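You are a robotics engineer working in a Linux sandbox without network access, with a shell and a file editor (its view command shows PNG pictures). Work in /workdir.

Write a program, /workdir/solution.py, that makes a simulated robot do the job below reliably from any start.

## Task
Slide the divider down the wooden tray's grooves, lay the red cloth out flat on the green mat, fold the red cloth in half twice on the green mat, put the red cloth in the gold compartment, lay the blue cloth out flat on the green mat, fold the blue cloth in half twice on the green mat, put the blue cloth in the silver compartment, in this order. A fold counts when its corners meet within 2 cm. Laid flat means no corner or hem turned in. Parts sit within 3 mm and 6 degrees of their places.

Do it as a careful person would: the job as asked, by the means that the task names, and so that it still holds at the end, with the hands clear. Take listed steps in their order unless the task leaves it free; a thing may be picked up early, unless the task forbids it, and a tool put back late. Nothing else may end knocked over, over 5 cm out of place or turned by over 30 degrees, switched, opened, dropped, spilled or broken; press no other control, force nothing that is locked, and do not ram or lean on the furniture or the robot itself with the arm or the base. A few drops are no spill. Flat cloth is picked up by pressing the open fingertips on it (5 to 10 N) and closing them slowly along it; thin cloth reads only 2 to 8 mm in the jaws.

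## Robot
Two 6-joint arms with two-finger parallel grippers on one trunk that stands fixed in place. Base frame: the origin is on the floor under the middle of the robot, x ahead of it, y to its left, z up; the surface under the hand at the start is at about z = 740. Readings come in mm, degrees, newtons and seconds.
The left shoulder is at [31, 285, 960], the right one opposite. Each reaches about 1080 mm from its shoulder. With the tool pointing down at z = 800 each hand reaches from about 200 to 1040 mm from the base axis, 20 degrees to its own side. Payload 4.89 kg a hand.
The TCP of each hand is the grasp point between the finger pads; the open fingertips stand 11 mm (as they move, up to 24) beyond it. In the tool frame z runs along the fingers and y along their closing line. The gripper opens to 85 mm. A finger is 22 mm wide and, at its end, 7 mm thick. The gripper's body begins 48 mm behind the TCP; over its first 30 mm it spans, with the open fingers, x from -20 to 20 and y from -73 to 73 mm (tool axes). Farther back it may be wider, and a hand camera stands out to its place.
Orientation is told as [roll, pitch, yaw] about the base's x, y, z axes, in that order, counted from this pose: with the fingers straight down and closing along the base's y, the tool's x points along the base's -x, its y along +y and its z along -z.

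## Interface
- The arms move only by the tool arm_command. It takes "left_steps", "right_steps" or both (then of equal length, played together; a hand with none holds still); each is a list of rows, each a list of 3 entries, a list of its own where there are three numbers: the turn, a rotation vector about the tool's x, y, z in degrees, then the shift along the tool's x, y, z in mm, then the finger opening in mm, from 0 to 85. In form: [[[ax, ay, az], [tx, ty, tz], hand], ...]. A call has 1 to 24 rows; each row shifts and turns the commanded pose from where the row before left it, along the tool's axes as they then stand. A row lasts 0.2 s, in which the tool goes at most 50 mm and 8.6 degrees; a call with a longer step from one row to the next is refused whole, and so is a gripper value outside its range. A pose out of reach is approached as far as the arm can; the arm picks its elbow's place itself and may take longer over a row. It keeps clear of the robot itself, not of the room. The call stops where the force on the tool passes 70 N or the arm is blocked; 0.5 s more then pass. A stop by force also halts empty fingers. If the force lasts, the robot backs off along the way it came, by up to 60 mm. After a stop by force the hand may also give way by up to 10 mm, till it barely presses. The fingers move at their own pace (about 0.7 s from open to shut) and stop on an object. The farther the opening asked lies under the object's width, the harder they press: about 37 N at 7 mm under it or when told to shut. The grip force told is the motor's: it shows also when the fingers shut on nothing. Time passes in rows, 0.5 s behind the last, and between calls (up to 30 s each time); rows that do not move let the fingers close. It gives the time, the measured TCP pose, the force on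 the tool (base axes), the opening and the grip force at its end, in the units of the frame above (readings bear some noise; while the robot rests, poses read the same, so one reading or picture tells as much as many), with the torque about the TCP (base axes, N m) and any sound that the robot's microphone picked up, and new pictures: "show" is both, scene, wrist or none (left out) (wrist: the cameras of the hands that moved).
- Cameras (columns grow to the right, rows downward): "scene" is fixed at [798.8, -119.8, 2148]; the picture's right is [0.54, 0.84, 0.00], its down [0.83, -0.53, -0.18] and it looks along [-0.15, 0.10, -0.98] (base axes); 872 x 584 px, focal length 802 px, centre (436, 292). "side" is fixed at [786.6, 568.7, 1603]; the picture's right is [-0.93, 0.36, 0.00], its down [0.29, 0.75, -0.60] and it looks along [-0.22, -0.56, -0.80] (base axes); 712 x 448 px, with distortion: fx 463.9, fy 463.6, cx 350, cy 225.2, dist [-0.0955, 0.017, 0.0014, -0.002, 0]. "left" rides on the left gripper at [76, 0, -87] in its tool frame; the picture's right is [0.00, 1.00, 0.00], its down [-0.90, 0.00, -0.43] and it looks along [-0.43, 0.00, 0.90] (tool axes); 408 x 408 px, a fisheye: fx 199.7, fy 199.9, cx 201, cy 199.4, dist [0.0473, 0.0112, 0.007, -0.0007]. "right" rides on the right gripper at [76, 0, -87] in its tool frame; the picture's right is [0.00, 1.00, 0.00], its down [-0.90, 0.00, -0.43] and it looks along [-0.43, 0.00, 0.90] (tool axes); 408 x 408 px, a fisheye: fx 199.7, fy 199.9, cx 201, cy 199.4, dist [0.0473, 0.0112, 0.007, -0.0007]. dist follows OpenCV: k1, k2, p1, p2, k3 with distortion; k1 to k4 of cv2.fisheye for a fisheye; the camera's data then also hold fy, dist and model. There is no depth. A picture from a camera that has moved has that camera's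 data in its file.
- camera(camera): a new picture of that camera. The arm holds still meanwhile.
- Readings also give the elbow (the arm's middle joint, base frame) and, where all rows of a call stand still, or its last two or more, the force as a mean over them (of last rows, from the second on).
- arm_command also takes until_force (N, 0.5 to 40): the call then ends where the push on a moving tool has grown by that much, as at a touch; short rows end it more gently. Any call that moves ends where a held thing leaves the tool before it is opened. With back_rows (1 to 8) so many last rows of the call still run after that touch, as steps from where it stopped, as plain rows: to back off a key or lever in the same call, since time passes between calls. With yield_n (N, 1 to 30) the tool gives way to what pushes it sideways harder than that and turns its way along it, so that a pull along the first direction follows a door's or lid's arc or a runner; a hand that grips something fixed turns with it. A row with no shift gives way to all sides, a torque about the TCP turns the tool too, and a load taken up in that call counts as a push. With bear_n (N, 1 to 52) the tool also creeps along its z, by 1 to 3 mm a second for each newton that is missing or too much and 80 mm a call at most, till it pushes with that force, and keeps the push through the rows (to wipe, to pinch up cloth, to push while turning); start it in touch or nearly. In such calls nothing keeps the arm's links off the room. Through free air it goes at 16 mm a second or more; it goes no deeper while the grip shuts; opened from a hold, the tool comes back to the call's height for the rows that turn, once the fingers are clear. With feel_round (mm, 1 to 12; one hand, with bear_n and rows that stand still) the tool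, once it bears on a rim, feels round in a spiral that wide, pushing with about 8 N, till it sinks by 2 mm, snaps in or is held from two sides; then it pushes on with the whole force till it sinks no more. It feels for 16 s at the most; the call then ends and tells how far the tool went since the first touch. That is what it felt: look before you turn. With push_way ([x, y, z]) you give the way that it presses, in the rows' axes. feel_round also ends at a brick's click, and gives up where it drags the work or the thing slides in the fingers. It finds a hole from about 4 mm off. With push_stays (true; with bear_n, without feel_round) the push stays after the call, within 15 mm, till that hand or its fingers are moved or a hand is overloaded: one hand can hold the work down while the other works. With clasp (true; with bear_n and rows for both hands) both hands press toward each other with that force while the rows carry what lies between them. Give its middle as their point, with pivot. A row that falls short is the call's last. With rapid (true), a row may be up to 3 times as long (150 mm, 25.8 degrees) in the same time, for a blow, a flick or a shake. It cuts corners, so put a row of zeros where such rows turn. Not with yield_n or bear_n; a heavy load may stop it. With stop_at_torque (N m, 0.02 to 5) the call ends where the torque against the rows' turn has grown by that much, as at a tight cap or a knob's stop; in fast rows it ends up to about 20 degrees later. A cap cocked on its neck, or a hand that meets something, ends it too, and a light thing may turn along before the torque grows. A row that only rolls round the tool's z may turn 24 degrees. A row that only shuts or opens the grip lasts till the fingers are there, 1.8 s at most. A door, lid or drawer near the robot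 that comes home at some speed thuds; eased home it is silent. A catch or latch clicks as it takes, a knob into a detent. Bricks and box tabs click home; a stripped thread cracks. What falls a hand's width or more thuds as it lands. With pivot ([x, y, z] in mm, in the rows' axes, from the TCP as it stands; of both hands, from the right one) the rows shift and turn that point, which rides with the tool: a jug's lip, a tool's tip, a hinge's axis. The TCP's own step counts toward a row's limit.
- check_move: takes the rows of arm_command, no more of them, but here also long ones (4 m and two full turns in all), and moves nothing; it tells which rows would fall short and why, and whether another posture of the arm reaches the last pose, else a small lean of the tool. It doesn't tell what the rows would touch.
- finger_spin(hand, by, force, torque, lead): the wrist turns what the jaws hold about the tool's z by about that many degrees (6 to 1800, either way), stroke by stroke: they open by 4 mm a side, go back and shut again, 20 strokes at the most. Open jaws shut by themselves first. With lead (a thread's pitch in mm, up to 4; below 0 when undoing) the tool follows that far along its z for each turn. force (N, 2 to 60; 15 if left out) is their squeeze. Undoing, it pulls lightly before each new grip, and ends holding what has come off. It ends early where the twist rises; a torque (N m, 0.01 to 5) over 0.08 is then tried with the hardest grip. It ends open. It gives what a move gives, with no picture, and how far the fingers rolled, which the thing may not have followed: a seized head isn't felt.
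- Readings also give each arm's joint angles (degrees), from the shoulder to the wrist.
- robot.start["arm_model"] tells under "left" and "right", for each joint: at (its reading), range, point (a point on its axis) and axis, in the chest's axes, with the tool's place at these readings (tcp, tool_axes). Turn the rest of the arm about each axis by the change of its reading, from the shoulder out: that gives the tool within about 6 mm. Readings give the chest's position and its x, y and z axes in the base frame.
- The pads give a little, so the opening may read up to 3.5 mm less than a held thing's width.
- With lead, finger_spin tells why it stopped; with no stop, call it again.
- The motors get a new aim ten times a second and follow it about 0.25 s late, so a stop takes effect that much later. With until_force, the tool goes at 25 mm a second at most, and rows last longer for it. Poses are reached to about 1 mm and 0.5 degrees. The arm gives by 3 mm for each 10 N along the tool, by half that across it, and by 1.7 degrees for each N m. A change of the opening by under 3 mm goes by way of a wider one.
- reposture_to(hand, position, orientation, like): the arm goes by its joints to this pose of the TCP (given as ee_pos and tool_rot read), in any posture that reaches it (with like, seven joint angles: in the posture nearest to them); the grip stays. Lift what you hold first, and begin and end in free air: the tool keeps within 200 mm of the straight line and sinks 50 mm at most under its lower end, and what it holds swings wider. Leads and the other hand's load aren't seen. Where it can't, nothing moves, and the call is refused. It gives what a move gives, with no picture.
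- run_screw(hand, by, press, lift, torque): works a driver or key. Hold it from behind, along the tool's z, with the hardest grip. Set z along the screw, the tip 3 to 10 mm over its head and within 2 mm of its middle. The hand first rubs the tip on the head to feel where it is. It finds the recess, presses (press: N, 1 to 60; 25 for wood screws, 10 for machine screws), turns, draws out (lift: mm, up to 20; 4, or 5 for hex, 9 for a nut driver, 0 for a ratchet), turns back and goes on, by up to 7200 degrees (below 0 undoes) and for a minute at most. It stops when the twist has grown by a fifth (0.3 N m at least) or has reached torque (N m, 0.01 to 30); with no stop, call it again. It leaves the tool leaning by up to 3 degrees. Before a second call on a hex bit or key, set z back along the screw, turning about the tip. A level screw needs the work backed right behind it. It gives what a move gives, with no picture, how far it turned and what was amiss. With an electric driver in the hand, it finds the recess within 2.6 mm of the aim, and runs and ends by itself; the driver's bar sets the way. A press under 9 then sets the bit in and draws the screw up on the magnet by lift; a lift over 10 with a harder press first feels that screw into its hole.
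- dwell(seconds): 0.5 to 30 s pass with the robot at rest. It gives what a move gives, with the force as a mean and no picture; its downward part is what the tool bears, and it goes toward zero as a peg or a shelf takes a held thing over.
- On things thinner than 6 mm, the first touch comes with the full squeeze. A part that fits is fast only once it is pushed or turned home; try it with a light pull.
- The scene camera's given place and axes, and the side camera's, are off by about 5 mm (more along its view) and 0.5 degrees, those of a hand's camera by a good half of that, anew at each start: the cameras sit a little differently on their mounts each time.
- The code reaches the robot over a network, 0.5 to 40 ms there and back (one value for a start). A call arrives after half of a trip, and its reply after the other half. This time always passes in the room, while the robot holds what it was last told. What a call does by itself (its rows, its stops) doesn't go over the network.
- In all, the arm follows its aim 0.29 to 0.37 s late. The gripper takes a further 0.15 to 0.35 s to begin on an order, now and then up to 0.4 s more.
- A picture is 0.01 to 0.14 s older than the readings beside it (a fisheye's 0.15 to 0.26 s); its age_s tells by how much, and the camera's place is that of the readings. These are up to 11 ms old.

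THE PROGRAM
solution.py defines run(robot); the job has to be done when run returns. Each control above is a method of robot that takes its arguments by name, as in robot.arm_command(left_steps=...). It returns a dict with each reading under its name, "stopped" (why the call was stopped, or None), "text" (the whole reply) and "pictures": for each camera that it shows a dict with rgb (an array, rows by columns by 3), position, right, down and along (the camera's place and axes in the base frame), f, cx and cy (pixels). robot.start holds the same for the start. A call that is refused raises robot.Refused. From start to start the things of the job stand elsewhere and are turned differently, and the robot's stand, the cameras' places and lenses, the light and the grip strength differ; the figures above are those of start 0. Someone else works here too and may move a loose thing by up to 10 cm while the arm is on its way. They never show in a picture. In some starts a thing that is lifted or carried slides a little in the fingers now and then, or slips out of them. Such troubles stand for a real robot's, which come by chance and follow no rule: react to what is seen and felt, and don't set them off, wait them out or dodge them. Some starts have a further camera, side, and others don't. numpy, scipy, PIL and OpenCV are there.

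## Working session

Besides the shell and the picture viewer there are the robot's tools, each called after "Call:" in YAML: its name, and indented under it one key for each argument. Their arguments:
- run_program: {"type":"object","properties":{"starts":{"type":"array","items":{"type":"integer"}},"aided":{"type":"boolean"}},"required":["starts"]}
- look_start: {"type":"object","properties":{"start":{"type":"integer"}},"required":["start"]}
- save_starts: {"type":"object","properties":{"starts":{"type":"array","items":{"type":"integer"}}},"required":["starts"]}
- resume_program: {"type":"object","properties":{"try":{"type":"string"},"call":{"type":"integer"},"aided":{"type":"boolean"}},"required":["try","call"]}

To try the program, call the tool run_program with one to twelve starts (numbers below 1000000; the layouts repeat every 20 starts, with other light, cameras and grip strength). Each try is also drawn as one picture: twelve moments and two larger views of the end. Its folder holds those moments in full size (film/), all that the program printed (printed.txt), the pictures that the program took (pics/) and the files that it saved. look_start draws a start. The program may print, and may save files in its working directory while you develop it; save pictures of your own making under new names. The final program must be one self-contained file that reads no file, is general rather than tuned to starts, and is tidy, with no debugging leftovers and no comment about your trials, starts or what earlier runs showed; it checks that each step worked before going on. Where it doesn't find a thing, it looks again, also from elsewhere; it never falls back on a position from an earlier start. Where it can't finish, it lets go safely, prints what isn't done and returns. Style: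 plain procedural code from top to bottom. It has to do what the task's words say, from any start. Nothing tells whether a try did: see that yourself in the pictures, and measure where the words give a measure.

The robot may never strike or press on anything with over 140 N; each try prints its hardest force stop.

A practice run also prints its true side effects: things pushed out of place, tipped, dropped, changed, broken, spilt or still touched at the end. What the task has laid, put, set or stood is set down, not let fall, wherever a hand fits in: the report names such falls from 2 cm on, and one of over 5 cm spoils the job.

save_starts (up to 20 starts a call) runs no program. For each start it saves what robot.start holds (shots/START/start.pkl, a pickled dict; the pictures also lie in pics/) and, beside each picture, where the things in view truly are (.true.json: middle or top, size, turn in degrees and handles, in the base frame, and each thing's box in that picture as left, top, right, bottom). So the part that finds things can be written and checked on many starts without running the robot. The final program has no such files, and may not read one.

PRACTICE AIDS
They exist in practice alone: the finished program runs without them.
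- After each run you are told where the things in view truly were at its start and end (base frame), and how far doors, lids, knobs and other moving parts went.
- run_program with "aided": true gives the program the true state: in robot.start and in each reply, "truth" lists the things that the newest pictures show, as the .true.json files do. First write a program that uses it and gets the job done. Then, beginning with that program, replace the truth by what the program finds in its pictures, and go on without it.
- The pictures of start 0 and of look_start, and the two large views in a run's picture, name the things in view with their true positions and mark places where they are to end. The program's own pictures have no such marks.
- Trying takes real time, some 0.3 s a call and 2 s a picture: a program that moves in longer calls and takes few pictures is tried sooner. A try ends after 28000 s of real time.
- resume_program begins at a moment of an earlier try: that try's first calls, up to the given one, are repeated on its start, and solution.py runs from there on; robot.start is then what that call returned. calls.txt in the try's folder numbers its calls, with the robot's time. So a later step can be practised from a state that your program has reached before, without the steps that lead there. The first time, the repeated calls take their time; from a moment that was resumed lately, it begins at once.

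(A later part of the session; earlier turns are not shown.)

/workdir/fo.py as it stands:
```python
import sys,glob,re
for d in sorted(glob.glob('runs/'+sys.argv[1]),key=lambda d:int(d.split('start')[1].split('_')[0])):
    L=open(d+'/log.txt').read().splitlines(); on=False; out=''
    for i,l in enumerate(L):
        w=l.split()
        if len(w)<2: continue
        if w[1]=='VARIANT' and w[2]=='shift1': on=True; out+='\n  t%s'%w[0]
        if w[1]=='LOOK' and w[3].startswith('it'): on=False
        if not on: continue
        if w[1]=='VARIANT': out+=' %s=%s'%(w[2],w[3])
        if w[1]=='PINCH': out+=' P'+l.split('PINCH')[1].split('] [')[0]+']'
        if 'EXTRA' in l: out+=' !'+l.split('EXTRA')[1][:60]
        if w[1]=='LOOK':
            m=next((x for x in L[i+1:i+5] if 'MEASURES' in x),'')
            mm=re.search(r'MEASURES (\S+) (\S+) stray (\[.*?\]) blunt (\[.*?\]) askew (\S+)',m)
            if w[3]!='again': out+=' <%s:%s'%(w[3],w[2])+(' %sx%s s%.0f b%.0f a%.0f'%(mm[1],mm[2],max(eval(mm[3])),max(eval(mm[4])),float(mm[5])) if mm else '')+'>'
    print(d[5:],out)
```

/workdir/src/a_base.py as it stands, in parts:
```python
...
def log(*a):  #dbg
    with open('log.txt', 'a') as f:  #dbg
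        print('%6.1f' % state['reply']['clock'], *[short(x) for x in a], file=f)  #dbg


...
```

Call:
run_program:
  starts: [0,1,2,3,4,5,6,7,8,9,10,11]
  aided: true

```text
start 0: the program ran to its end; ended at 709 s after 343 calls; force stops 0; side effects: none; picture: runs/021_start0/film.png
truly, at the start (base frame, mm): dark divider middle [853.0, 51.0, 767.0], turned -119.0 degrees; red cloth middle [553.0, -291.0, 758.0]; green mat top [614.0, 15.0, 741.0], turned -90.0 degrees; gold compartment top [527.0, 330.0, 745.0], turned -90.0 degrees; blue cloth middle [728.0, -291.0, 757.0]; silver compartment top [701.0, 330.0, 745.0], turned -90.0 degrees; wooden cloth tray middle [614.0, 330.0, 760.0], turned -90.0 degrees; scrap tray middle [649.0, -510.0, 751.0], turned -90.0 degrees; knurled filter nut middle [639.0, -660.0, 847.0], turned -90.0 degrees; filter cover middle [639.0, -660.0, 802.0], turned -90.0 degrees; clogged cartridge middle [534.0, -560.0, 763.0], turned -90.0 degrees; purple case middle [589.0, 495.0, 753.0], turned -97.0 degrees; white case middle [679.0, 490.0, 753.0], turned -85.0 degrees; filter leaflet middle [948.0, -660.0, 873.0], turned -90.0 degrees; slotted block middle [853.0, 51.0, 747.0], turned -119.0 degrees
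truly, at the end (base frame, mm): dark divider middle [853.0, 51.0, 767.0], turned -119.0 degrees; red cloth middle [541.0, -3.0, 748.0]; green mat top [614.0, 15.0, 741.0], turned -90.0 degrees; gold compartment top [527.0, 330.0, 745.0], turned -90.0 degrees; blue cloth middle [728.0, -291.0, 757.0]; silver compartment top [701.0, 330.0, 745.0], turned -90.0 degrees; purple case middle [589.0, 495.0, 753.0], turned -97.0 degrees; clogged cartridge middle [534.0, -560.0, 763.0], turned -90.0 degrees; wooden cloth tray middle [614.0, 330.0, 760.0], turned -90.0 degrees; scrap tray middle [649.0, -510.0, 751.0], turned -90.0 degrees; white case middle [679.0, 490.0, 753.0], turned -85.0 degrees; mailer right front ear middle [506.0, 580.0, 741.0], turned to 0.0 degrees (shut 90.0, open 0.0); knurled filter nut middle [639.0, -660.0, 847.0], turned -90.0 degrees; mailer right side middle [582.0, 580.0, 741.0], turned to 0.0 degrees (shut 90.0, open 0.0); filter cover middle [639.0, -660.0, 802.0], turned -90.0 degrees; mailer right back ear middle [657.0, 580.0, 741.0], turned to 0.0 degrees (shut 90.0, open 0.0)
truly, parts that move: mailer right front ear turns from 90 (shut) to 0 (open) degrees: 0 at the start, 0 to 0 on the way, 0 at the end; mailer right side turns from 90 (shut) to 0 (open) degrees: 0 at the start, 0 to 0 on the way, 0 at the end; mailer right back ear turns from 90 (shut) to 0 (open) degrees: 0 at the start, 0 to 0 on the way, 0 at the end; mailer right lid wing turns from 90 (shut) to 0 (open) degrees: 0 at the start, 0 to 0 on the way, 0 at the end; mailer front wall turns from 90 (shut) to 0 (open) degrees: -0 at the start, -0 to -0 on the way, -0 at the end; mailer wall top turns from 90 (shut) to 0 (open) degrees: -0 at the start, -0 to -0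 on the way, -0 at the end; mailer inner wall turns from 90 (shut) to 0 (open) degrees: -0 at the start, -0 to -0 on the way, -0 at the end
Not done: folding the red cloth and putting it in the gold compartment
Not done: folding the blue cloth and putting it in the silver compartment

start 1: the program ran to its end; ended at 784 s after 384 calls; force stops 0; side effects: none; picture: runs/021_start1/film.png
truly, at the start (base frame, mm): dark divider middle [840.0, 78.0, 767.0], turned -72.0 degrees; red cloth middle [553.0, -291.0, 758.0]; green mat top [614.0, 15.0, 741.0], turned -90.0 degrees; gold compartment top [527.0, 330.0, 745.0], turned -90.0 degrees; blue cloth middle [729.0, -291.0, 757.0]; silver compartment top [701.0, 330.0, 745.0], turned -90.0 degrees; scrap tray middle [649.0, -510.0, 751.0], turned -90.0 degrees; wooden cloth tray middle [614.0, 330.0, 760.0], turned -90.0 degrees; clogged cartridge middle [534.0, -560.0, 763.0], turned -90.0 degrees; knurled filter nut middle [639.0, -660.0, 847.0], turned -90.0 degrees; filter cover middle [639.0, -660.0, 802.0], turned -90.0 degrees; purple case middle [589.0, 495.0, 753.0], turned -97.0 degrees; slotted block middle [840.0, 78.0, 747.0], turned -72.0 degrees
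truly, at the end (base frame, mm): dark divider middle [840.0, 78.0, 767.0], turned -72.0 degrees; red cloth middle [538.0, 331.0, 749.0]; green mat top [614.0, 15.0, 741.0], turned -90.0 degrees; gold compartment top [527.0, 330.0, 745.0], turned -90.0 degrees; blue cloth middle [626.0, 8.0, 748.0]; silver compartment top [701.0, 330.0, 745.0], turned -90.0 degrees; purple case middle [589.0, 495.0, 753.0], turned -97.0 degrees; clogged cartridge middle [534.0, -560.0, 763.0], turned -90.0 degrees; wooden cloth tray middle [614.0, 330.0, 760.0], turned -90.0 degrees; scrap tray middle [649.0, -510.0, 751.0], turned -90.0 degrees; white case middle [679.0, 490.0, 753.0], turned -85.0 degrees; mailer right front ear middle [506.0, 580.0, 741.0], turned to 0.0 degrees (shut 90.0, open 0.0); knurled filter nut middle [639.0, -660.0, 847.0], turned -90.0 degrees; mailer right side middle [582.0, 580.0, 741.0], turned to 0.0 degrees (shut 90.0, open 0.0); filter cover middle [639.0, -660.0, 802.0], turned -90.0 degrees; mailer right lid wing middle [730.0, 590.0, 741.0], turned to 0.0 degrees (shut 90.0, open 0.0)
truly, parts that move: mailer right front ear turns from 90 (shut) to 0 (open) degrees: 0 at the start, 0 to 0 on the way, 0 at the end; mailer right side turns from 90 (shut) to 0 (open) degrees: 0 at the start, 0 to 0 on the way, 0 at the end; mailer right back ear turns from 90 (shut) to 0 (open) degrees: 0 at the start, 0 to 0 on the way, 0 at the end; mailer right lid wing turns from 90 (shut) to 0 (open) degrees: 0 at the start, 0 to 0 on the way, 0 at the end; mailer front wall turns from 90 (shut) to 0 (open) degrees: -0 at the start, -0 to -0 on the way, -0 at the end; mailer wall top turns from 90 (shut) to 0 (open) degrees: -0 at the start, -0 to -0 on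 the way, -0 at the end; mailer inner wall turns from 90 (shut) to 0 (open) degrees: -0 at the start, -0 to -0 on the way, -0 at the end
Not done: folding the blue cloth and putting it in the silver compartment

start 2: the program ran to its end; ended at 721 s after 343 calls; force stops 0; side effects: none; picture: runs/021_start2/film.png
truly, at the start (base frame, mm): dark divider middle [830.0, 71.0, 767.0], turned -85.0 degrees; red cloth middle [553.0, -291.0, 758.0]; green mat top [614.0, 15.0, 741.0], turned -90.0 degrees; gold compartment top [527.0, 330.0, 745.0], turned -90.0 degrees; blue cloth middle [728.0, -291.0, 757.0]; silver compartment top [701.0, 330.0, 745.0], turned -90.0 degrees; wooden cloth tray middle [614.0, 330.0, 760.0], turned -90.0 degrees; scrap tray middle [649.0, -510.0, 751.0], turned -90.0 degrees; clogged cartridge middle [534.0, -560.0, 763.0], turned -90.0 degrees; knurled filter nut middle [639.0, -660.0, 847.0], turned -90.0 degrees; filter cover middle [639.0, -660.0, 802.0], turned -90.0 degrees; purple case middle [589.0, 495.0, 753.0], turned -97.0 degrees
truly, at the end (base frame, mm): dark divider middle [830.0, 71.0, 767.0], turned -85.0 degrees; red cloth middle [530.0, 321.0, 753.0]; green mat top [614.0, 15.0, 741.0], turned -90.0 degrees; gold compartment top [527.0, 330.0, 745.0], turned -90.0 degrees; blue cloth middle [514.0, 1.0, 746.0]; silver compartment top [701.0, 330.0, 745.0], turned -90.0 degrees; purple case middle [589.0, 495.0, 753.0], turned -97.0 degrees; clogged cartridge middle [534.0, -560.0, 763.0], turned -90.0 degrees; wooden cloth tray middle [614.0, 330.0, 760.0], turned -90.0 degrees; scrap tray middle [649.0, -510.0, 751.0], turned -90.0 degrees; white case middle [679.0, 490.0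, 753.0], turned -85.0 degrees; mailer right front ear middle [506.0, 580.0, 741.0], turned to 0.0 degrees (shut 90.0, open 0.0); knurled filter nut middle [639.0, -660.0, 847.0], turned -90.0 degrees; mailer right side middle [582.0, 580.0, 741.0], turned to 0.0 degrees (shut 90.0, open 0.0); filter cover middle [639.0, -660.0, 802.0], turned -90.0 degrees; mailer right back ear middle [657.0, 580.0, 741.0], turned to 0.0 degrees (shut 90.0, open 0.0)
truly, parts that move: mailer right front ear turns from 90 (shut) to 0 (open) degrees: 0 at the start, 0 to 0 on the way, 0 at the end; mailer right side turns from 90 (shut) to 0 (open) degrees: 0 at the start, 0 to 0 on the way, 0 at the end; mailer right back ear turns from 90 (shut) to 0 (open) degrees: 0 at the start, 0 to 0 on the way, 0 at the end; mailer right lid wing turns from 90 (shut) to 0 (open) degrees: 0 at the start, 0 to 0 on the way, 0 at the end; mailer front wall turns from 90 (shut) to 0 (open) degrees: -0 at the start, -0 to -0 on the way, -0 at the end; mailer wall top turns from 90 (shut) to 0 (open) degrees: -0 at the start, -0 to -0 on the way, -0 at the end; mailer inner wall turns from 90 (shut) to 0 (open) degrees: -0 at the start, -0 to -0 on the way, -0 at the end; mailer back wall turns from 90 (shut) to 0 (open) degrees: -0 at the start, -0 to -0 on the way, -0 at the end
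Not done: folding the blue cloth and putting it in the silver compartment

start 3: the program ran to its end; ended at 718 s after 341 calls; force stops 0; side effects: none; picture: runs/021_start3/film.png
truly, at the start (base frame, mm): dark divider middle [841.0, 115.0, 767.0], turned -69.0 degrees; red cloth middle [553.0, -291.0, 758.0]; green mat top [614.0, 15.0, 741.0], turned -90.0 degrees; gold compartment top [527.0, 330.0, 745.0], turned -90.0 degrees; blue cloth middle [729.0, -291.0, 757.0]; silver compartment top [701.0, 330.0, 745.0], turned -90.0 degrees; wooden cloth tray middle [614.0, 330.0, 760.0], turned -90.0 degrees; scrap tray middle [649.0, -510.0, 751.0], turned -90.0 degrees; slotted block middle [841.0, 115.0, 747.0], turned -69.0 degrees; white case middle [679.0, 490.0, 753.0], turned -85.0 degrees; clogged cartridge middle [534.0, -560.0, 763.0], turned -90.0 degrees; purple case middle [589.0, 495.0, 753.0], turned -97.0 degrees; knurled filter nut middle [639.0, -660.0, 847.0], turned -90.0 degrees; filter cover middle [639.0, -660.0, 802.0], turned -90.0 degrees; mailer right back ear middle [657.0, 580.0, 741.0], turned to 0.0 degrees (shut 90.0, open 0.0); mailer right lid wing middle [730.0, 590.0, 741.0], turned to 0.0 degrees (shut 90.0, open 0.0)
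truly, at the end (base frame, mm): dark divider middle [841.0, 115.0, 767.0], turned -69.0 degrees; red cloth middle [653.0, 6.0, 744.0]; green mat top [614.0, 15.0, 741.0], turned -90.0 degrees; gold compartment top [527.0, 330.0, 745.0], turned -90.0 degrees; blue cloth middle [729.0, -291.0, 757.0]; silver compartment top [701.0, 330.0, 745.0], turned -90.0 degrees; purple case middle [589.0, 495.0, 753.0], turned -97.0 degrees; clogged cartridge middle [534.0, -560.0, 763.0], turned -90.0 degrees; wooden cloth tray middle [614.0, 330.0, 760.0], turned -90.0 degrees; white case middle [679.0, 490.0, 753.0], turned -85.0 degrees; scrap tray middle [649.0, -510.0, 751.0], turned -90.0 degrees; mailer right front ear middle [506.0, 580.0, 741.0], turned to 0.0 degrees (shut 90.0, open 0.0); mailer right side middle [582.0, 580.0, 741.0], turned to 0.0 degrees (shut 90.0, open 0.0); knurled filter nut middle [639.0, -660.0, 847.0], turned -90.0 degrees; filter cover middle [639.0, -660.0, 802.0], turned -90.0 degrees; mailer right back ear middle [657.0, 580.0, 741.0], turned to 0.0 degrees (shut 90.0, open 0.0)
truly, parts that move: mailer right back ear turns from 90 (shut) to 0 (open) degrees: 0 at the start, 0 to 0 on the way, 0 at the end; mailer right lid wing turns from 90 (shut) to 0 (open) degrees: 0 at the start, 0 to 0 on the way, 0 at the end; mailer right front ear turns from 90 (shut) to 0 (open) degrees: 0 at the start, 0 to 0 on the way, 0 at the end; mailer right side turns from 90 (shut) to 0 (open) degrees: 0 at the start, 0 to 0 on the way, 0 at the end; mailer front wall turns from 90 (shut) to 0 (open) degrees: -0 at the start, -0 to -0 on the way, -0 at the end; mailer wall top turns from 90 (shut) to 0 (open) degrees: -0 at the start, -0 to -0 on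 the way, -0 at the end; mailer inner wall turns from 90 (shut) to 0 (open) degrees: -0 at the start, -0 to -0 on the way, -0 at the end
Not done: folding the red cloth and putting it in the gold compartment
Not done: folding the blue cloth and putting it in the silver compartment

start 4: the program ran to its end; ended at 719 s after 349 calls; force stops 0; side effects: none; picture: runs/021_start4/film.png
truly, at the start (base frame, mm): dark divider middle [835.0, 177.0, 767.0], turned -103.0 degrees; red cloth middle [553.0, -291.0, 758.0]; green mat top [614.0, 15.0, 741.0], turned -90.0 degrees; gold compartment top [527.0, 330.0, 745.0], turned -90.0 degrees; blue cloth middle [728.0, -291.0, 757.0]; silver compartment top [701.0, 330.0, 745.0], turned -90.0 degrees; wooden cloth tray middle [614.0, 330.0, 760.0], turned -90.0 degrees; scrap tray middle [649.0, -510.0, 751.0], turned -90.0 degrees; slotted block middle [835.0, 177.0, 747.0], turned -103.0 degrees; clogged cartridge middle [534.0, -560.0, 763.0], turned -90.0 degrees; knurled filter nut middle [639.0, -660.0, 847.0], turned -90.0 degrees; filter cover middle [639.0, -660.0, 802.0], turned -90.0 degrees; white case middle [679.0, 490.0, 753.0], turned -85.0 degrees; purple case middle [589.0, 495.0, 753.0], turned -97.0 degrees; mailer right back ear middle [657.0, 580.0, 741.0], turned to 0.0 degrees (shut 90.0, open 0.0); mailer right lid wing middle [730.0, 590.0, 741.0], turned to 0.0 degrees (shut 90.0, open 0.0)
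truly, at the end (base frame, mm): dark divider middle [832.0, 178.0, 767.0], turned -103.0 degrees; red cloth middle [600.0, -40.0, 745.0]; green mat top [614.0, 15.0, 741.0], turned -90.0 degrees; gold compartment top [527.0, 330.0, 745.0], turned -90.0 degrees; blue cloth middle [728.0, -291.0, 757.0]; silver compartment top [701.0, 330.0, 745.0], turned -90.0 degrees; purple case middle [589.0, 495.0, 753.0], turned -97.0 degrees; clogged cartridge middle [534.0, -560.0, 763.0], turned -90.0 degrees; wooden cloth tray middle [614.0, 330.0, 760.0], turned -90.0 degrees; scrap tray middle [649.0, -510.0, 751.0], turned -90.0 degrees; white case middle [679.0, 490.0, 753.0], turned -85.0 degrees; mailer right front ear middle [506.0, 580.0, 741.0], turned to 0.0 degrees (shut 90.0, open 0.0); knurled filter nut middle [639.0, -660.0, 847.0], turned -90.0 degrees; mailer right side middle [582.0, 580.0, 741.0], turned to 0.0 degrees (shut 90.0, open 0.0); filter cover middle [639.0, -660.0, 802.0], turned -90.0 degrees; mailer right back ear middle [657.0, 580.0, 741.0], turned to 0.0 degrees (shut 90.0, open 0.0)
truly, parts that move: mailer right back ear turns from 90 (shut) to 0 (open) degrees: 0 at the start, 0 to 0 on the way, 0 at the end; mailer right lid wing turns from 90 (shut) to 0 (open) degrees: 0 at the start, 0 to 0 on the way, 0 at the end; mailer right front ear turns from 90 (shut) to 0 (open) degrees: 0 at the start, 0 to 0 on the way, 0 at the end; mailer right side turns from 90 (shut) to 0 (open) degrees: 0 at the start, 0 to 0 on the way, 0 at the end; mailer front wall turns from 90 (shut) to 0 (open) degrees: -0 at the start, -0 to -0 on the way, -0 at the end; mailer wall top turns from 90 (shut) to 0 (open) degrees: -0 at the start, -0 to -0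 on the way, -0 at the end; mailer inner wall turns from 90 (shut) to 0 (open) degrees: -0 at the start, -0 to -0 on the way, -0 at the end
Not done: folding the red cloth and putting it in the gold compartment
Not done: folding the blue cloth and putting it in the silver compartment

start 5: the program ran to its end; ended at 744 s after 348 calls; force stops 0; side effects: none; picture: runs/021_start5/film.png
truly, at the start (base frame, mm): dark divider middle [850.0, 134.0, 767.0], turned -117.0 degrees; red cloth middle [553.0, -291.0, 758.0]; green mat top [614.0, 15.0, 741.0], turned -90.0 degrees; gold compartment top [527.0, 330.0, 745.0], turned -90.0 degrees; blue cloth middle [728.0, -291.0, 757.0]; silver compartment top [701.0, 330.0, 745.0], turned -90.0 degrees; wooden cloth tray middle [614.0, 330.0, 760.0], turned -90.0 degrees; scrap tray middle [649.0, -510.0, 751.0], turned -90.0 degrees; clogged cartridge middle [534.0, -560.0, 763.0], turned -90.0 degrees; knurled filter nut middle [639.0, -660.0, 847.0], turned -90.0 degrees; filter cover middle [639.0, -660.0, 802.0], turned -90.0 degrees; purple case middle [589.0, 495.0, 753.0], turned -97.0 degrees; white case middle [679.0, 490.0, 753.0], turned -85.0 degrees; slotted block middle [850.0, 134.0, 747.0], turned -117.0 degrees
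truly, at the end (base frame, mm): dark divider middle [850.0, 134.0, 767.0], turned -117.0 degrees; red cloth middle [551.0, -5.0, 745.0]; green mat top [614.0, 15.0, 741.0], turned -90.0 degrees; gold compartment top [527.0, 330.0, 745.0], turned -90.0 degrees; blue cloth middle [728.0, -291.0, 757.0]; silver compartment top [701.0, 330.0, 745.0], turned -90.0 degrees; purple case middle [589.0, 495.0, 753.0], turned -97.0 degrees; clogged cartridge middle [534.0, -560.0, 763.0], turned -90.0 degrees; wooden cloth tray middle [614.0, 330.0, 760.0], turned -90.0 degrees; scrap tray middle [649.0, -510.0, 751.0], turned -90.0 degrees; mailer right front ear middle [506.0, 580.0, 741.0], turned to 0.0 degrees (shut 90.0, open 0.0); white case middle [679.0, 490.0, 753.0], turned -85.0 degrees; knurled filter nut middle [639.0, -660.0, 847.0], turned -90.0 degrees; mailer right side middle [582.0, 580.0, 741.0], turned to 0.0 degrees (shut 90.0, open 0.0); filter cover middle [639.0, -660.0, 802.0], turned -90.0 degrees; mailer right back ear middle [657.0, 580.0, 741.0], turned to 0.0 degrees (shut 90.0, open 0.0)
truly, parts that move: mailer right front ear turns from 90 (shut) to 0 (open) degrees: 0 at the start, 0 to 0 on the way, 0 at the end; mailer right side turns from 90 (shut) to 0 (open) degrees: 0 at the start, 0 to 0 on the way, 0 at the end; mailer right back ear turns from 90 (shut) to 0 (open) degrees: 0 at the start, 0 to 0 on the way, 0 at the end; mailer right lid wing turns from 90 (shut) to 0 (open) degrees: 0 at the start, 0 to 0 on the way, 0 at the end; mailer front wall turns from 90 (shut) to 0 (open) degrees: -0 at the start, -0 to -0 on the way, -0 at the end; mailer wall top turns from 90 (shut) to 0 (open) degrees: -0 at the start, -0 to -0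 on the way, -0 at the end; mailer inner wall turns from 90 (shut) to 0 (open) degrees: -0 at the start, -0 to -0 on the way, -0 at the end
Not done: folding the red cloth and putting it in the gold compartment
Not done: folding the blue cloth and putting it in the silver compartment

start 6: the program ran to its end; ended at 725 s after 373 calls; force stops 0; side effects: none; picture: runs/021_start6/film.png
truly, at the start (base frame, mm): dark divider middle [836.0, -5.0, 767.0], turned -74.0 degrees; red cloth middle [553.0, -291.0, 758.0]; green mat top [614.0, 15.0, 741.0], turned -90.0 degrees; gold compartment top [527.0, 330.0, 745.0], turned -90.0 degrees; blue cloth middle [729.0, -291.0, 757.0]; silver compartment top [701.0, 330.0, 745.0], turned -90.0 degrees; wooden cloth tray middle [614.0, 330.0, 760.0], turned -90.0 degrees; clogged cartridge middle [534.0, -560.0, 763.0], turned -90.0 degrees; scrap tray middle [649.0, -510.0, 751.0], turned -90.0 degrees; purple case middle [589.0, 495.0, 753.0], turned -97.0 degrees; knurled filter nut middle [639.0, -660.0, 847.0], turned -90.0 degrees; slotted block middle [836.0, -5.0, 747.0], turned -74.0 degrees; white case middle [679.0, 490.0, 753.0], turned -85.0 degrees; filter cover middle [639.0, -660.0, 802.0], turned -90.0 degrees
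truly, at the end (base frame, mm): dark divider middle [836.0, -5.0, 767.0], turned -74.0 degrees; red cloth middle [526.0, 332.0, 750.0]; green mat top [614.0, 15.0, 741.0], turned -90.0 degrees; gold compartment top [527.0, 330.0, 745.0], turned -90.0 degrees; blue cloth middle [666.0, 1.0, 745.0]; silver compartment top [701.0, 330.0, 745.0], turned -90.0 degrees; purple case middle [589.0, 495.0, 753.0], turned -97.0 degrees; clogged cartridge middle [534.0, -560.0, 763.0], turned -90.0 degrees; wooden cloth tray middle [614.0, 330.0, 760.0], turned -90.0 degrees; white case middle [679.0, 490.0, 753.0], turned -85.0 degrees; scrap tray middle [649.0, -510.0, 751.0], turned -90.0 degrees; mailer right front ear middle [506.0, 580.0, 741.0], turned to 0.0 degrees (shut 90.0, open 0.0); mailer right side middle [582.0, 580.0, 741.0], turned to 0.0 degrees (shut 90.0, open 0.0); knurled filter nut middle [639.0, -660.0, 847.0], turned -90.0 degrees; filter cover middle [639.0, -660.0, 802.0], turned -90.0 degrees; mailer right back ear middle [657.0, 580.0, 741.0], turned to 0.0 degrees (shut 90.0, open 0.0)
truly, parts that move: mailer right front ear turns from 90 (shut) to 0 (open) degrees: 0 at the start, 0 to 0 on the way, 0 at the end; mailer right side turns from 90 (shut) to 0 (open) degrees: 0 at the start, 0 to 0 on the way, 0 at the end; mailer right back ear turns from 90 (shut) to 0 (open) degrees: 0 at the start, 0 to 0 on the way, 0 at the end; mailer right lid wing turns from 90 (shut) to 0 (open) degrees: 0 at the start, 0 to 0 on the way, 0 at the end; mailer front wall turns from 90 (shut) to 0 (open) degrees: -0 at the start, -0 to -0 on the way, -0 at the end; mailer wall top turns from 90 (shut) to 0 (open) degrees: -0 at the start, -0 to -0 on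 the way, -0 at the end; mailer inner wall turns from 90 (shut) to 0 (open) degrees: -0 at the start, -0 to -0 on the way, -0 at the end; mailer back wall turns from 90 (shut) to 0 (open) degrees: -0 at the start, -0 to -0 on the way, -0 at the end
Not done: folding the blue cloth and putting it in the silver compartment

start 7: the program ran to its end; ended at 727 s after 368 calls; force stops 0; side effects: none; picture: runs/021_start7/film.png
truly, at the start (base frame, mm): dark divider middle [860.0, 138.0, 767.0], turned -70.0 degrees; red cloth middle [553.0, -291.0, 758.0]; green mat top [614.0, 15.0, 741.0], turned -90.0 degrees; gold compartment top [527.0, 330.0, 745.0], turned -90.0 degrees; blue cloth middle [728.0, -291.0, 757.0]; silver compartment top [701.0, 330.0, 745.0], turned -90.0 degrees; mailer right front ear middle [506.0, 580.0, 741.0], turned to 0.0 degrees (shut 90.0, open 0.0); mailer inner wall middle [464.0, 695.0, 741.0], turned to -0.0 degrees (shut 90.0, open 0.0); mailer wall top middle [485.0, 695.0, 741.0], turned to -0.0 degrees (shut 90.0, open 0.0); mailer front wall middle [507.0, 695.0, 741.0], turned to -0.0 degrees (shut 90.0, open 0.0); mailer right side middle [582.0, 580.0, 741.0], turned to 0.0 degrees (shut 90.0, open 0.0); purple case middle [589.0, 495.0, 753.0], turned -97.0 degrees; mailer middle [582.0, 695.0, 741.0], turned -90.0 degrees; scrap tray middle [649.0, -510.0, 751.0], turned -90.0 degrees; mailer left front ear middle [506.0, 810.0, 741.0], turned to 0.0 degrees (shut 90.0, open 0.0); mailer right back ear middle [657.0, 580.0, 741.0], turned to 0.0 degrees (shut 90.0, open 0.0)
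truly, at the end (base frame, mm): dark divider middle [860.0, 138.0, 767.0], turned -70.0 degrees; red cloth middle [616.0, 36.0, 745.0]; green mat top [614.0, 15.0, 741.0], turned -90.0 degrees; gold compartment top [527.0, 330.0, 745.0], turned -90.0 degrees; blue cloth middle [728.0, -291.0, 757.0]; silver compartment top [701.0, 330.0, 745.0], turned -90.0 degrees; purple case middle [589.0, 495.0, 753.0], turned -97.0 degrees; clogged cartridge middle [534.0, -560.0, 763.0], turned -90.0 degrees; wooden cloth tray middle [614.0, 330.0, 760.0], turned -90.0 degrees; white case middle [679.0, 490.0, 753.0], turned -85.0 degrees; scrap tray middle [649.0, -510.0, 751.0], turned -90.0 degrees; mailer right front ear middle [506.0, 580.0, 741.0], turned to 0.0 degrees (shut 90.0, open 0.0); mailer right side middle [582.0, 580.0, 741.0], turned to 0.0 degrees (shut 90.0, open 0.0); knurled filter nut middle [639.0, -660.0, 847.0], turned -90.0 degrees; filter cover middle [639.0, -660.0, 802.0], turned -90.0 degrees; mailer right back ear middle [657.0, 580.0, 741.0], turned to 0.0 degrees (shut 90.0, open 0.0)
truly, parts that move: mailer right front ear turns from 90 (shut) to 0 (open) degrees: 0 at the start, 0 to 0 on the way, 0 at the end; mailer inner wall turns from 90 (shut) to 0 (open) degrees: -0 at the start, -0 to -0 on the way, -0 at the end; mailer wall top turns from 90 (shut) to 0 (open) degrees: -0 at the start, -0 to -0 on the way, -0 at the end; mailer front wall turns from 90 (shut) to 0 (open) degrees: -0 at the start, -0 to -0 on the way, -0 at the end; mailer right side turns from 90 (shut) to 0 (open) degrees: 0 at the start, 0 to 0 on the way, 0 at the end; mailer left front ear turns from 90 (shut) to 0 (open) degrees: 0 at the start, 0 to 0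 on the way, 0 at the end; mailer right back ear turns from 90 (shut) to 0 (open) degrees: 0 at the start, 0 to 0 on the way, 0 at the end; mailer right lid wing turns from 90 (shut) to 0 (open) degrees: 0 at the start, 0 to 0 on the way, 0 at the end
Not done: folding the red cloth and putting it in the gold compartment
Not done: folding the blue cloth and putting it in the silver compartment

start 8: the program ran to its end; ended at 713 s after 327 calls; force stops 0; side effects: none; picture: runs/021_start8/film.png
truly, at the start (base frame, mm): dark divider middle [862.0, 191.0, 767.0], turned -64.0 degrees; red cloth middle [553.0, -291.0, 758.0]; green mat top [614.0, 15.0, 741.0], turned -90.0 degrees; gold compartment top [527.0, 330.0, 745.0], turned -90.0 degrees; blue cloth middle [728.0, -291.0, 757.0]; silver compartment top [701.0, 330.0, 745.0], turned -90.0 degrees; wooden cloth tray middle [614.0, 330.0, 760.0], turned -90.0 degrees; purple case middle [589.0, 495.0, 753.0], turned -97.0 degrees; scrap tray middle [649.0, -510.0, 751.0], turned -90.0 degrees; white case middle [679.0, 490.0, 753.0], turned -85.0 degrees; clogged cartridge middle [534.0, -560.0, 763.0], turned -90.0 degrees
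truly, at the end (base frame, mm): dark divider middle [862.0, 191.0, 767.0], turned -64.0 degrees; red cloth middle [684.0, 27.0, 745.0]; green mat top [614.0, 15.0, 741.0], turned -90.0 degrees; gold compartment top [527.0, 330.0, 745.0], turned -90.0 degrees; blue cloth middle [728.0, -291.0, 757.0]; silver compartment top [701.0, 330.0, 745.0], turned -90.0 degrees; purple case middle [589.0, 495.0, 753.0], turned -97.0 degrees; clogged cartridge middle [534.0, -560.0, 763.0], turned -90.0 degrees; wooden cloth tray middle [614.0, 330.0, 760.0], turned -90.0 degrees; white case middle [679.0, 490.0, 753.0], turned -85.0 degrees; scrap tray middle [649.0, -510.0, 751.0], turned -90.0 degrees; mailer right front ear middle [506.0, 580.0, 741.0], turned to 0.0 degrees (shut 90.0, open 0.0); mailer right side middle [582.0, 580.0, 741.0], turned to 0.0 degrees (shut 90.0, open 0.0); knurled filter nut middle [639.0, -660.0, 847.0], turned -90.0 degrees; filter cover middle [639.0, -660.0, 802.0], turned -90.0 degrees; mailer right back ear middle [657.0, 580.0, 741.0], turned to 0.0 degrees (shut 90.0, open 0.0)
truly, parts that move: mailer right front ear turns from 90 (shut) to 0 (open) degrees: 0 at the start, 0 to 0 on the way, 0 at the end; mailer right side turns from 90 (shut) to 0 (open) degrees: 0 at the start, 0 to 0 on the way, 0 at the end; mailer right back ear turns from 90 (shut) to 0 (open) degrees: 0 at the start, 0 to 0 on the way, 0 at the end; mailer right lid wing turns from 90 (shut) to 0 (open) degrees: 0 at the start, 0 to 0 on the way, 0 at the end; mailer front wall turns from 90 (shut) to 0 (open) degrees: -0 at the start, -0 to -0 on the way, -0 at the end; mailer wall top turns from 90 (shut) to 0 (open) degrees: -0 at the start, -0 to -0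 on the way, -0 at the end; mailer inner wall turns from 90 (shut) to 0 (open) degrees: -0 at the start, -0 to -0 on the way, -0 at the end
Not done: folding the red cloth and putting it in the gold compartment
Not done: folding the blue cloth and putting it in the silver compartment

start 9: the program ran to its end; ended at 707 s after 321 calls; force stops 0; side effects: none; picture: runs/021_start9/film.png
truly, at the start (base frame, mm): dark divider middle [843.0, 95.0, 767.0], turned -98.0 degrees; red cloth middle [553.0, -291.0, 758.0]; green mat top [614.0, 15.0, 741.0], turned -90.0 degrees; gold compartment top [527.0, 330.0, 745.0], turned -90.0 degrees; blue cloth middle [728.0, -291.0, 757.0]; silver compartment top [701.0, 330.0, 745.0], turned -90.0 degrees; scrap tray middle [649.0, -510.0, 751.0], turned -90.0 degrees; knurled filter nut middle [639.0, -660.0, 847.0], turned -90.0 degrees; clogged cartridge middle [534.0, -560.0, 763.0], turned -90.0 degrees; filter cover middle [639.0, -660.0, 802.0], turned -90.0 degrees; wooden cloth tray middle [614.0, 330.0, 760.0], turned -90.0 degrees; slotted block middle [843.0, 95.0, 747.0], turned -98.0 degrees; filter leaflet middle [948.0, -660.0, 873.0], turned -90.0 degrees
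truly, at the end (base frame, mm): dark divider middle [827.0, 95.0, 767.0], turned -114.0 degrees; red cloth middle [600.0, 2.0, 744.0]; green mat top [614.0, 15.0, 741.0], turned -90.0 degrees; gold compartment top [527.0, 330.0, 745.0], turned -90.0 degrees; blue cloth middle [728.0, -291.0, 757.0]; silver compartment top [701.0, 330.0, 745.0], turned -90.0 degrees; purple case middle [589.0, 495.0, 753.0], turned -97.0 degrees; clogged cartridge middle [534.0, -560.0, 763.0], turned -90.0 degrees; wooden cloth tray middle [614.0, 330.0, 760.0], turned -90.0 degrees; scrap tray middle [649.0, -510.0, 751.0], turned -90.0 degrees; white case middle [679.0, 490.0, 753.0], turned -85.0 degrees; mailer right front ear middle [506.0, 580.0, 741.0], turned to 0.0 degrees (shut 90.0, open 0.0); knurled filter nut middle [639.0, -660.0, 847.0], turned -90.0 degrees; mailer right side middle [582.0, 580.0, 741.0], turned to 0.0 degrees (shut 90.0, open 0.0); filter cover middle [639.0, -660.0, 802.0], turned -90.0 degrees; mailer right back ear middle [657.0, 580.0, 741.0], turned to 0.0 degrees (shut 90.0, open 0.0)
truly, parts that move: mailer right front ear turns from 90 (shut) to 0 (open) degrees: 0 at the start, 0 to 0 on the way, 0 at the end; mailer right side turns from 90 (shut) to 0 (open) degrees: 0 at the start, 0 to 0 on the way, 0 at the end; mailer right back ear turns from 90 (shut) to 0 (open) degrees: 0 at the start, 0 to 0 on the way, 0 at the end; mailer right lid wing turns from 90 (shut) to 0 (open) degrees: 0 at the start, 0 to 0 on the way, 0 at the end; mailer front wall turns from 90 (shut) to 0 (open) degrees: -0 at the start, -0 to -0 on the way, -0 at the end; mailer wall top turns from 90 (shut) to 0 (open) degrees: -0 at the start, -0 to -0 on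 the way, -0 at the end; mailer inner wall turns from 90 (shut) to 0 (open) degrees: -0 at the start, -0 to -0 on the way, -0 at the end
Not done: folding the red cloth and putting it in the gold compartment
Not done: folding the blue cloth and putting it in the silver compartment

start 10: the program ran to its end; ended at 719 s after 343 calls; force stops 0; side effects: none; picture: runs/021_start10/film.png
truly, at the start (base frame, mm): dark divider middle [855.0, 76.0, 767.0], turned -104.0 degrees; red cloth middle [553.0, -291.0, 758.0]; green mat top [614.0, 15.0, 741.0], turned -90.0 degrees; gold compartment top [527.0, 330.0, 745.0], turned -90.0 degrees; blue cloth middle [729.0, -291.0, 757.0]; silver compartment top [701.0, 330.0, 745.0], turned -90.0 degrees; clogged cartridge middle [534.0, -560.0, 763.0], turned -90.0 degrees; scrap tray middle [649.0, -510.0, 751.0], turned -90.0 degrees; wooden cloth tray middle [614.0, 330.0, 760.0], turned -90.0 degrees; knurled filter nut middle [639.0, -660.0, 847.0], turned -90.0 degrees; filter cover middle [639.0, -660.0, 802.0], turned -90.0 degrees; purple case middle [589.0, 495.0, 753.0], turned -97.0 degrees; white case middle [679.0, 490.0, 753.0], turned -85.0 degrees
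truly, at the end (base frame, mm): dark divider middle [850.0, 77.0, 767.0], turned -107.0 degrees; red cloth middle [527.0, 332.0, 752.0]; green mat top [614.0, 15.0, 741.0], turned -90.0 degrees; gold compartment top [527.0, 330.0, 745.0], turned -90.0 degrees; blue cloth middle [617.0, -36.0, 753.0]; silver compartment top [701.0, 330.0, 745.0], turned -90.0 degrees; purple case middle [589.0, 495.0, 753.0], turned -97.0 degrees; clogged cartridge middle [534.0, -560.0, 763.0], turned -90.0 degrees; wooden cloth tray middle [614.0, 330.0, 760.0], turned -90.0 degrees; scrap tray middle [649.0, -510.0, 751.0], turned -90.0 degrees; white case middle [679.0, 490.0, 753.0], turned -85.0 degrees; knurled filter nut middle [639.0, -660.0, 847.0], turned -90.0 degrees; mailer right front ear middle [506.0, 580.0, 741.0], turned to 0.0 degrees (shut 90.0, open 0.0); mailer right side middle [582.0, 580.0, 741.0], turned to 0.0 degrees (shut 90.0, open 0.0); filter cover middle [639.0, -660.0, 802.0], turned -90.0 degrees; mailer right back ear middle [657.0, 580.0, 741.0], turned to 0.0 degrees (shut 90.0, open 0.0)
truly, parts that move: mailer right front ear turns from 90 (shut) to 0 (open) degrees: 0 at the start, 0 to 0 on the way, 0 at the end; mailer right side turns from 90 (shut) to 0 (open) degrees: 0 at the start, 0 to 0 on the way, 0 at the end; mailer right back ear turns from 90 (shut) to 0 (open) degrees: 0 at the start, 0 to 0 on the way, 0 at the end; mailer right lid wing turns from 90 (shut) to 0 (open) degrees: 0 at the start, 0 to 0 on the way, 0 at the end; mailer front wall turns from 90 (shut) to 0 (open) degrees: -0 at the start, -0 to -0 on the way, -0 at the end; mailer wall top turns from 90 (shut) to 0 (open) degrees: -0 at the start, -0 to -0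 on the way, -0 at the end; mailer inner wall turns from 90 (shut) to 0 (open) degrees: -0 at the start, -0 to -0 on the way, -0 at the end; mailer back wall turns from 90 (shut) to 0 (open) degrees: -0 at the start, -0 to -0 on the way, -0 at the end
Not done: folding the blue cloth and putting it in the silver compartment

start 11: the program ran to its end; ended at 617 s after 295 calls; force stops 0; side effects: none; picture: runs/021_start11/film.png
truly, at the start (base frame, mm): dark divider middle [827.0, 27.0, 767.0], turned -85.0 degrees; red cloth middle [553.0, -291.0, 758.0]; green mat top [614.0, 15.0, 741.0], turned -90.0 degrees; gold compartment top [527.0, 330.0, 745.0], turned -90.0 degrees; blue cloth middle [728.0, -291.0, 757.0]; silver compartment top [701.0, 330.0, 745.0], turned -90.0 degrees; scrap tray middle [649.0, -510.0, 751.0], turned -90.0 degrees; wooden cloth tray middle [614.0, 330.0, 760.0], turned -90.0 degrees; clogged cartridge middle [534.0, -560.0, 763.0], turned -90.0 degrees; knurled filter nut middle [639.0, -660.0, 847.0], turned -90.0 degrees
truly, at the end (base frame, mm): dark divider middle [822.0, 27.0, 767.0], turned -88.0 degrees; red cloth middle [530.0, 329.0, 751.0]; green mat top [614.0, 15.0, 741.0], turned -90.0 degrees; gold compartment top [527.0, 330.0, 745.0], turned -90.0 degrees; blue cloth middle [703.0, 329.0, 750.0]; silver compartment top [701.0, 330.0, 745.0], turned -90.0 degrees; purple case middle [589.0, 495.0, 753.0], turned -97.0 degrees; clogged cartridge middle [534.0, -560.0, 763.0], turned -90.0 degrees; wooden cloth tray middle [614.0, 330.0, 760.0], turned -90.0 degrees; scrap tray middle [649.0, -510.0, 751.0], turned -90.0 degrees; white case middle [679.0, 490.0, 753.0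], turned -85.0 degrees; mailer right front ear middle [506.0, 580.0, 741.0], turned to 0.0 degrees (shut 90.0, open 0.0); knurled filter nut middle [639.0, -660.0, 847.0], turned -90.0 degrees; mailer right side middle [582.0, 580.0, 741.0], turned to 0.0 degrees (shut 90.0, open 0.0); filter cover middle [639.0, -660.0, 802.0], turned -90.0 degrees; mailer right back ear middle [657.0, 580.0, 741.0], turned to 0.0 degrees (shut 90.0, open 0.0)
truly, parts that move: mailer right front ear turns from 90 (shut) to 0 (open) degrees: 0 at the start, 0 to 0 on the way, 0 at the end; mailer right side turns from 90 (shut) to 0 (open) degrees: 0 at the start, 0 to 0 on the way, 0 at the end; mailer right back ear turns from 90 (shut) to 0 (open) degrees: 0 at the start, 0 to 0 on the way, 0 at the end; mailer right lid wing turns from 90 (shut) to 0 (open) degrees: 0 at the start, 0 to 0 on the way, 0 at the end; mailer front wall turns from 90 (shut) to 0 (open) degrees: -0 at the start, -0 to -0 on the way, -0 at the end; mailer wall top turns from 90 (shut) to 0 (open) degrees: -0 at the start, -0 to -0 on the way, -0 at the end; mailer inner wall turns from 90 (shut) to 0 (open) degrees: -0 at the start, -0 to -0 on the way, -0 at the end; mailer back wall turns from 90 (shut) to 0 (open) degrees: -0 at the start, -0 to -0 on the way, -0 at the end
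```

```bash
cd /workdir; python3 fo.py '021_*'; cat > op.py <<'E'
import sys,glob,re
# op.py glob : sequence of operations in lay_flat with flaw/coverage
for d in sorted(glob.glob('runs/'+sys.argv[1]),key=lambda d:int(d.split('start')[1].split('_')[0])):
    out=''
    for l in open(d+'/log.txt'):
        w=l.split()
        if len(w)<2: continue
        if w[1]=='LOOK': n=w[2]; out+=(' |%s@%.0f|'%(w[3],float(w[0])) if w[3] in('once','stowed') else '')
        if w[1]=='FLAW': out+=' %s:'%n+('f%.0f'%float(w[2]) if float(w[2])<99 else 'c%.0f'%(100*float(w[3])))
        if w[1]=='HEM' and w[2]!='None': out+='L'
        if w[1]=='VARIANT' and w[2] in('depth','repair'): out+={'depth':'S','repair':'R'}[w[2]]+w[3][:2]
        if w[1]=='SMOOTH': out+='m'
        if w[1]=='ROUND': out+='o'
        if 'Error' in l and 'budget' not in l: out+=' '+l
    print(d[5:],out)
E
python3 op.py '021_*'
```

```text
021_start0 
021_start1 
  t196.7 shift1=2 P [2.2, 1.9] <once:9 124.7x254.3 s2 b4 a3> opening2=64 inset=24 lift=0 P [3.2, 2.8] <after:10 125.9x129.5 s3 b5 a5> opening3=40 P [7.6, 2.6] <stowed:12 122.5x123.7 s4 b5 a1>
  t486.2 shift1=2 P [2.1, 2.0] <once:21 125.4x259.0 s4 b8 a4> opening2=46 inset=24 lift=25 P [2.3] P [2.7] <after:22 123.5x143.0 s10 b11 a1> P [1.6]
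  t689.2 shift1=2 P [1.9, 1.9] <once:29 126.9x261.2 s3 b6 a1> opening2=46 inset=24 lift=25 P [2.2] P [8.4] <after:30 119.6x165.2 s19 b23 a18> P [0.1]
021_start2 
  t172.5 shift1=2 P [1.8, 2.1] <once:7 125.3x254.7 s3 b3 a1> opening2=64 inset=24 lift=25 P [3.4] P [3.2] <after:8 129.6x136.2 s8 b9 a10> opening3=40 P [7.5, 3.4] <stowed:10 123.8x128.7 s10 b11 a8>
  t483.3 shift1=2 P [1.8, 1.9] <once:19 127.2x261.2 s5 b7 a3> opening2=64 inset=16 lift=25 P [7.7] P [3.4] <after:20 135.9x136.2 s13 b14 a3> P [2.2]
021_start3 
  t285.8 shift1=2 P [2.0, 2.0] <once:12 125.7x254.5 s2 b2 a1> opening2=46 inset=24 lift=0 P [7.9, 2.5] <after:13 135.3x144.8 s19 b23 a25> P [0.0]
021_start4 
021_start5 
  t143.1 shift1=2 P [2.1, 2.2] <once:8 124.9x256.0 s1 b3 a6> opening2=46 inset=16 lift=0 P [2.4, 2.3] <after:9 123.8x142.3 s11 b12 a5> P [1.9]
  t423.9 shift1=2 P [2.2, 1.6] <once:20 123.5x256.8 s6 b8 a2> opening2=64 inset=24 lift=25 P [2.2] P [9.3] <after:21 128.4x143.0 s12 b13 a11> P [1.7]
021_start6 
  t149.5 shift1=2 P [1.9, 1.6] <once:7 123.0x253.3 s3 b2 a1> opening2=46 inset=24 lift=0 P [7.6, 1.8] <after:8 128.6x128.6 s5 b8 a1> opening3=32 P [2.6, 7.5] <stowed:10 125.1x126.3 s10 b12 a2>
  t376.2 shift1=2 P [2.2, 1.4] <once:18 125.6x260.0 s9 b10 a10> opening2=46 inset=24 lift=25 P [2.0] P [8.7] <after:19 129.0x143.0 s13 b17 a29> P [1.6]
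021_start7 
  t137.2 shift1=2 P [2.1, 1.9] <once:7 124.1x253.7 s3 b7 a1> opening2=64 inset=24 lift=0 P [2.3, 2.7] <after:8 128.8x134.1 s11 b13 a1> P [1.6]
021_start8 
021_start9 
021_start10 
  t145.8 shift1=2 P [1.9, 1.7] <once:8 125.8x255.3 s2 b4 a2> opening2=46 inset=16 lift=0 P [2.4, 2.1] <after:9 124.6x130.4 s13 b14 a1> P [0.7]
  t514.1 shift1=2 P [2.0, 2.0] <once:21 123.1x255.5 s3 b5 a3> opening2=46 inset=24 lift=25 P [2.3] P [2.5] <after:22 123.2x140.0 s8 b10 a4> opening3=40 P [3.2, 2.9] <stowed:24 121.5x132.4 s9 b10 a8>
021_start11 
  t265.3 shift1=2 P [2.0, 2.0] <once:13 125.1x255.5 s2 b3 a0> opening2=46 inset=24 lift=0 P [3.2, 2.6] <after:14 126.5x130.6 s5 b7 a3> opening3=32 P [2.9, 2.6] <stowed:16 124.6x125.2 s6 b9 a7>
  t499.1 shift1=2 P [1.8, 2.2] <once:23 124.7x258.9 s4 b7 a1> opening2=64 inset=16 lift=25 P [2.9] P [7.1] <after:24 127.0x131.7 s5 b4 a3> opening3=32 P [3.0, 2.2] <stowed:26 123.2x128.6 s2 b5 a9>
021_start0  2:c20S46 3:c29S46 4:c29S46 5:c28S46 6:c29S30 7:c36S46 8:c24S46 9:c42L 10:c35L 11:c67Lo 12:c79L 13:c83L 14:c80m 15:f32Rde 16:c81L 17:c87m 18:f31Rde 19:f34L 20:c87m 21:f33Rde 23:c28S46 24:c43S30 25:c43L
021_start1  2:c20S46 3:c33L 4:c77L 5:f27m 6:f14L 7:f23m 8:f5 |once@230| |stowed@319| 14:c24S30 15:c49L 16:c67L 17:f28m 18:f8L 19:f22m 20:f8 |once@513| 24:c60S46 25:c60L 26:c77L 27:f30m 28:f8 |once@723|
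021_start2  2:c20S46 3:c45L 4:c71L 5:f12m 6:f5 |once@203| |stowed@292| 12:c24S46 13:c51L 14:c86m 15:f36Rde 16:c81L 17:f10m 18:f8 |once@509| 22:c60Lo 23:c58Lo 24:c58L 25:c58L 26:c61L
021_start3  2:c20S46 3:c43S46 4:c50L 5:c49L 6:c88m 7:f20Rde 8:f12Lo 9:f20L 10:f17m 11:f5 |once@312| 15:c29L 16:c32L 17:c32L 18:c34L 19:c78m 20:c80Lo 21:c82L 22:c84m 23:f28Red 24:c88L 25:c79m 26:f30L
021_start4  2:c20S46 3:c38L 4:c72L 5:c71L 6:c74L 7:c76Lo 8:c65L 9:c83m 10:f29Lo 11:f31L 12:c84m 13:c87L 14:c86m 15:f21Red 16:f40L 17:c86Lo 18:c87L 19:c84L 20:c85m 21:f36Rde 22:c80L 23:c85Lo 24:c86L 25:c83L 26:c87m 27:f34Rde
021_start5  2:c19S30 3:c60L 4:c80m 5:c80L 6:f35m 7:f6 |once@176| 11:c47L 12:c45L 13:c51Lo 14:c53L 15:c68L 16:f25m 17:f8L 18:f14m 19:f4 |once@456| 23:c57L 24:c74L 25:c88m 26:f15Rde 27:f31L 28:f25L
021_start6  2:c20S30 3:c32L 4:c67L 5:c85m 6:f7 |once@180| |stowed@246| 12:c24S46 13:c42L 14:f22m 15:f8L 16:f11m 17:f6 |once@404| 21:c55L 22:c55L 23:c86m 24:f13Red 25:f14Rde 26:f15L 27:f23m 28:f16Rde 29:f17Red 30:f24L
021_start7  2:c20S46 3:c35L 4:c49L 5:c88m 6:f6 |once@161| 10:c38S30 11:c38S46 12:c40L 13:c59L 14:c82m 15:f23Lo 16:c87L 17:c81m 18:f21L 19:c87m 20:f21Red 21:c88L 22:c86m 23:f25Red 24:f33L 25:f28m 26:f20Rde 27:f17Lo 28:f30L 29:c87m 30:f12Rde
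021_start8  2:c20S46 3:c36S30 4:c58S46 5:c57S46 6:c32S30 7:c35L 8:c47S30 9:c33L 10:c54L 11:c76Lo 12:c78L 13:c78m 14:c88L 15:c81m 16:f29L 17:c86m 18:f30L 19:c84m 20:f27L 21:c87m 22:f28L 23:c74L 24:c84L 25:c76L
021_start9  2:c19S30 3:c60L 4:c82m 5:c86Lo 6:c84L 7:c78L 8:c83m 9:c87L 10:c75L 11:c81m 12:c87Lo 13:c84L 14:f23m 15:f12L 16:f24m 17:f12L 18:f23m 19:f12L 20:f22m 21:f12L 22:c86m 23:f17Lo 24:f22L 25:f26m 26:f13L 27:f22m 28:f12L 29:f22m
021_start10  2:c19S30 3:c57L 4:c84m 5:f43L 6:f27m 7:f6 |once@171| 11:c26L 12:c29L 13:c51L 14:c77Lo 15:c78Lo 16:c77L 17:f21m 18:f12L 19:f23m 20:f5 |once@540| |stowed@615| 26:c24S46 28:c28S46
021_start11  2:c20S46 3:c38L 4:c76Lo 5:c77L 6:c82m 7:f34Lo 8:f29L 9:f16m 10:f8L 11:f14m 12:f8 |once@289| |stowed@375| 18:c24S46 19:c43L 20:c51L 21:f29m 22:f6 |once@526| |stowed@606|
```

```bash
cd /workdir; python3 pv.py 235 8 95 'again|stowed' '021_*'
```

```text
(no output)
```

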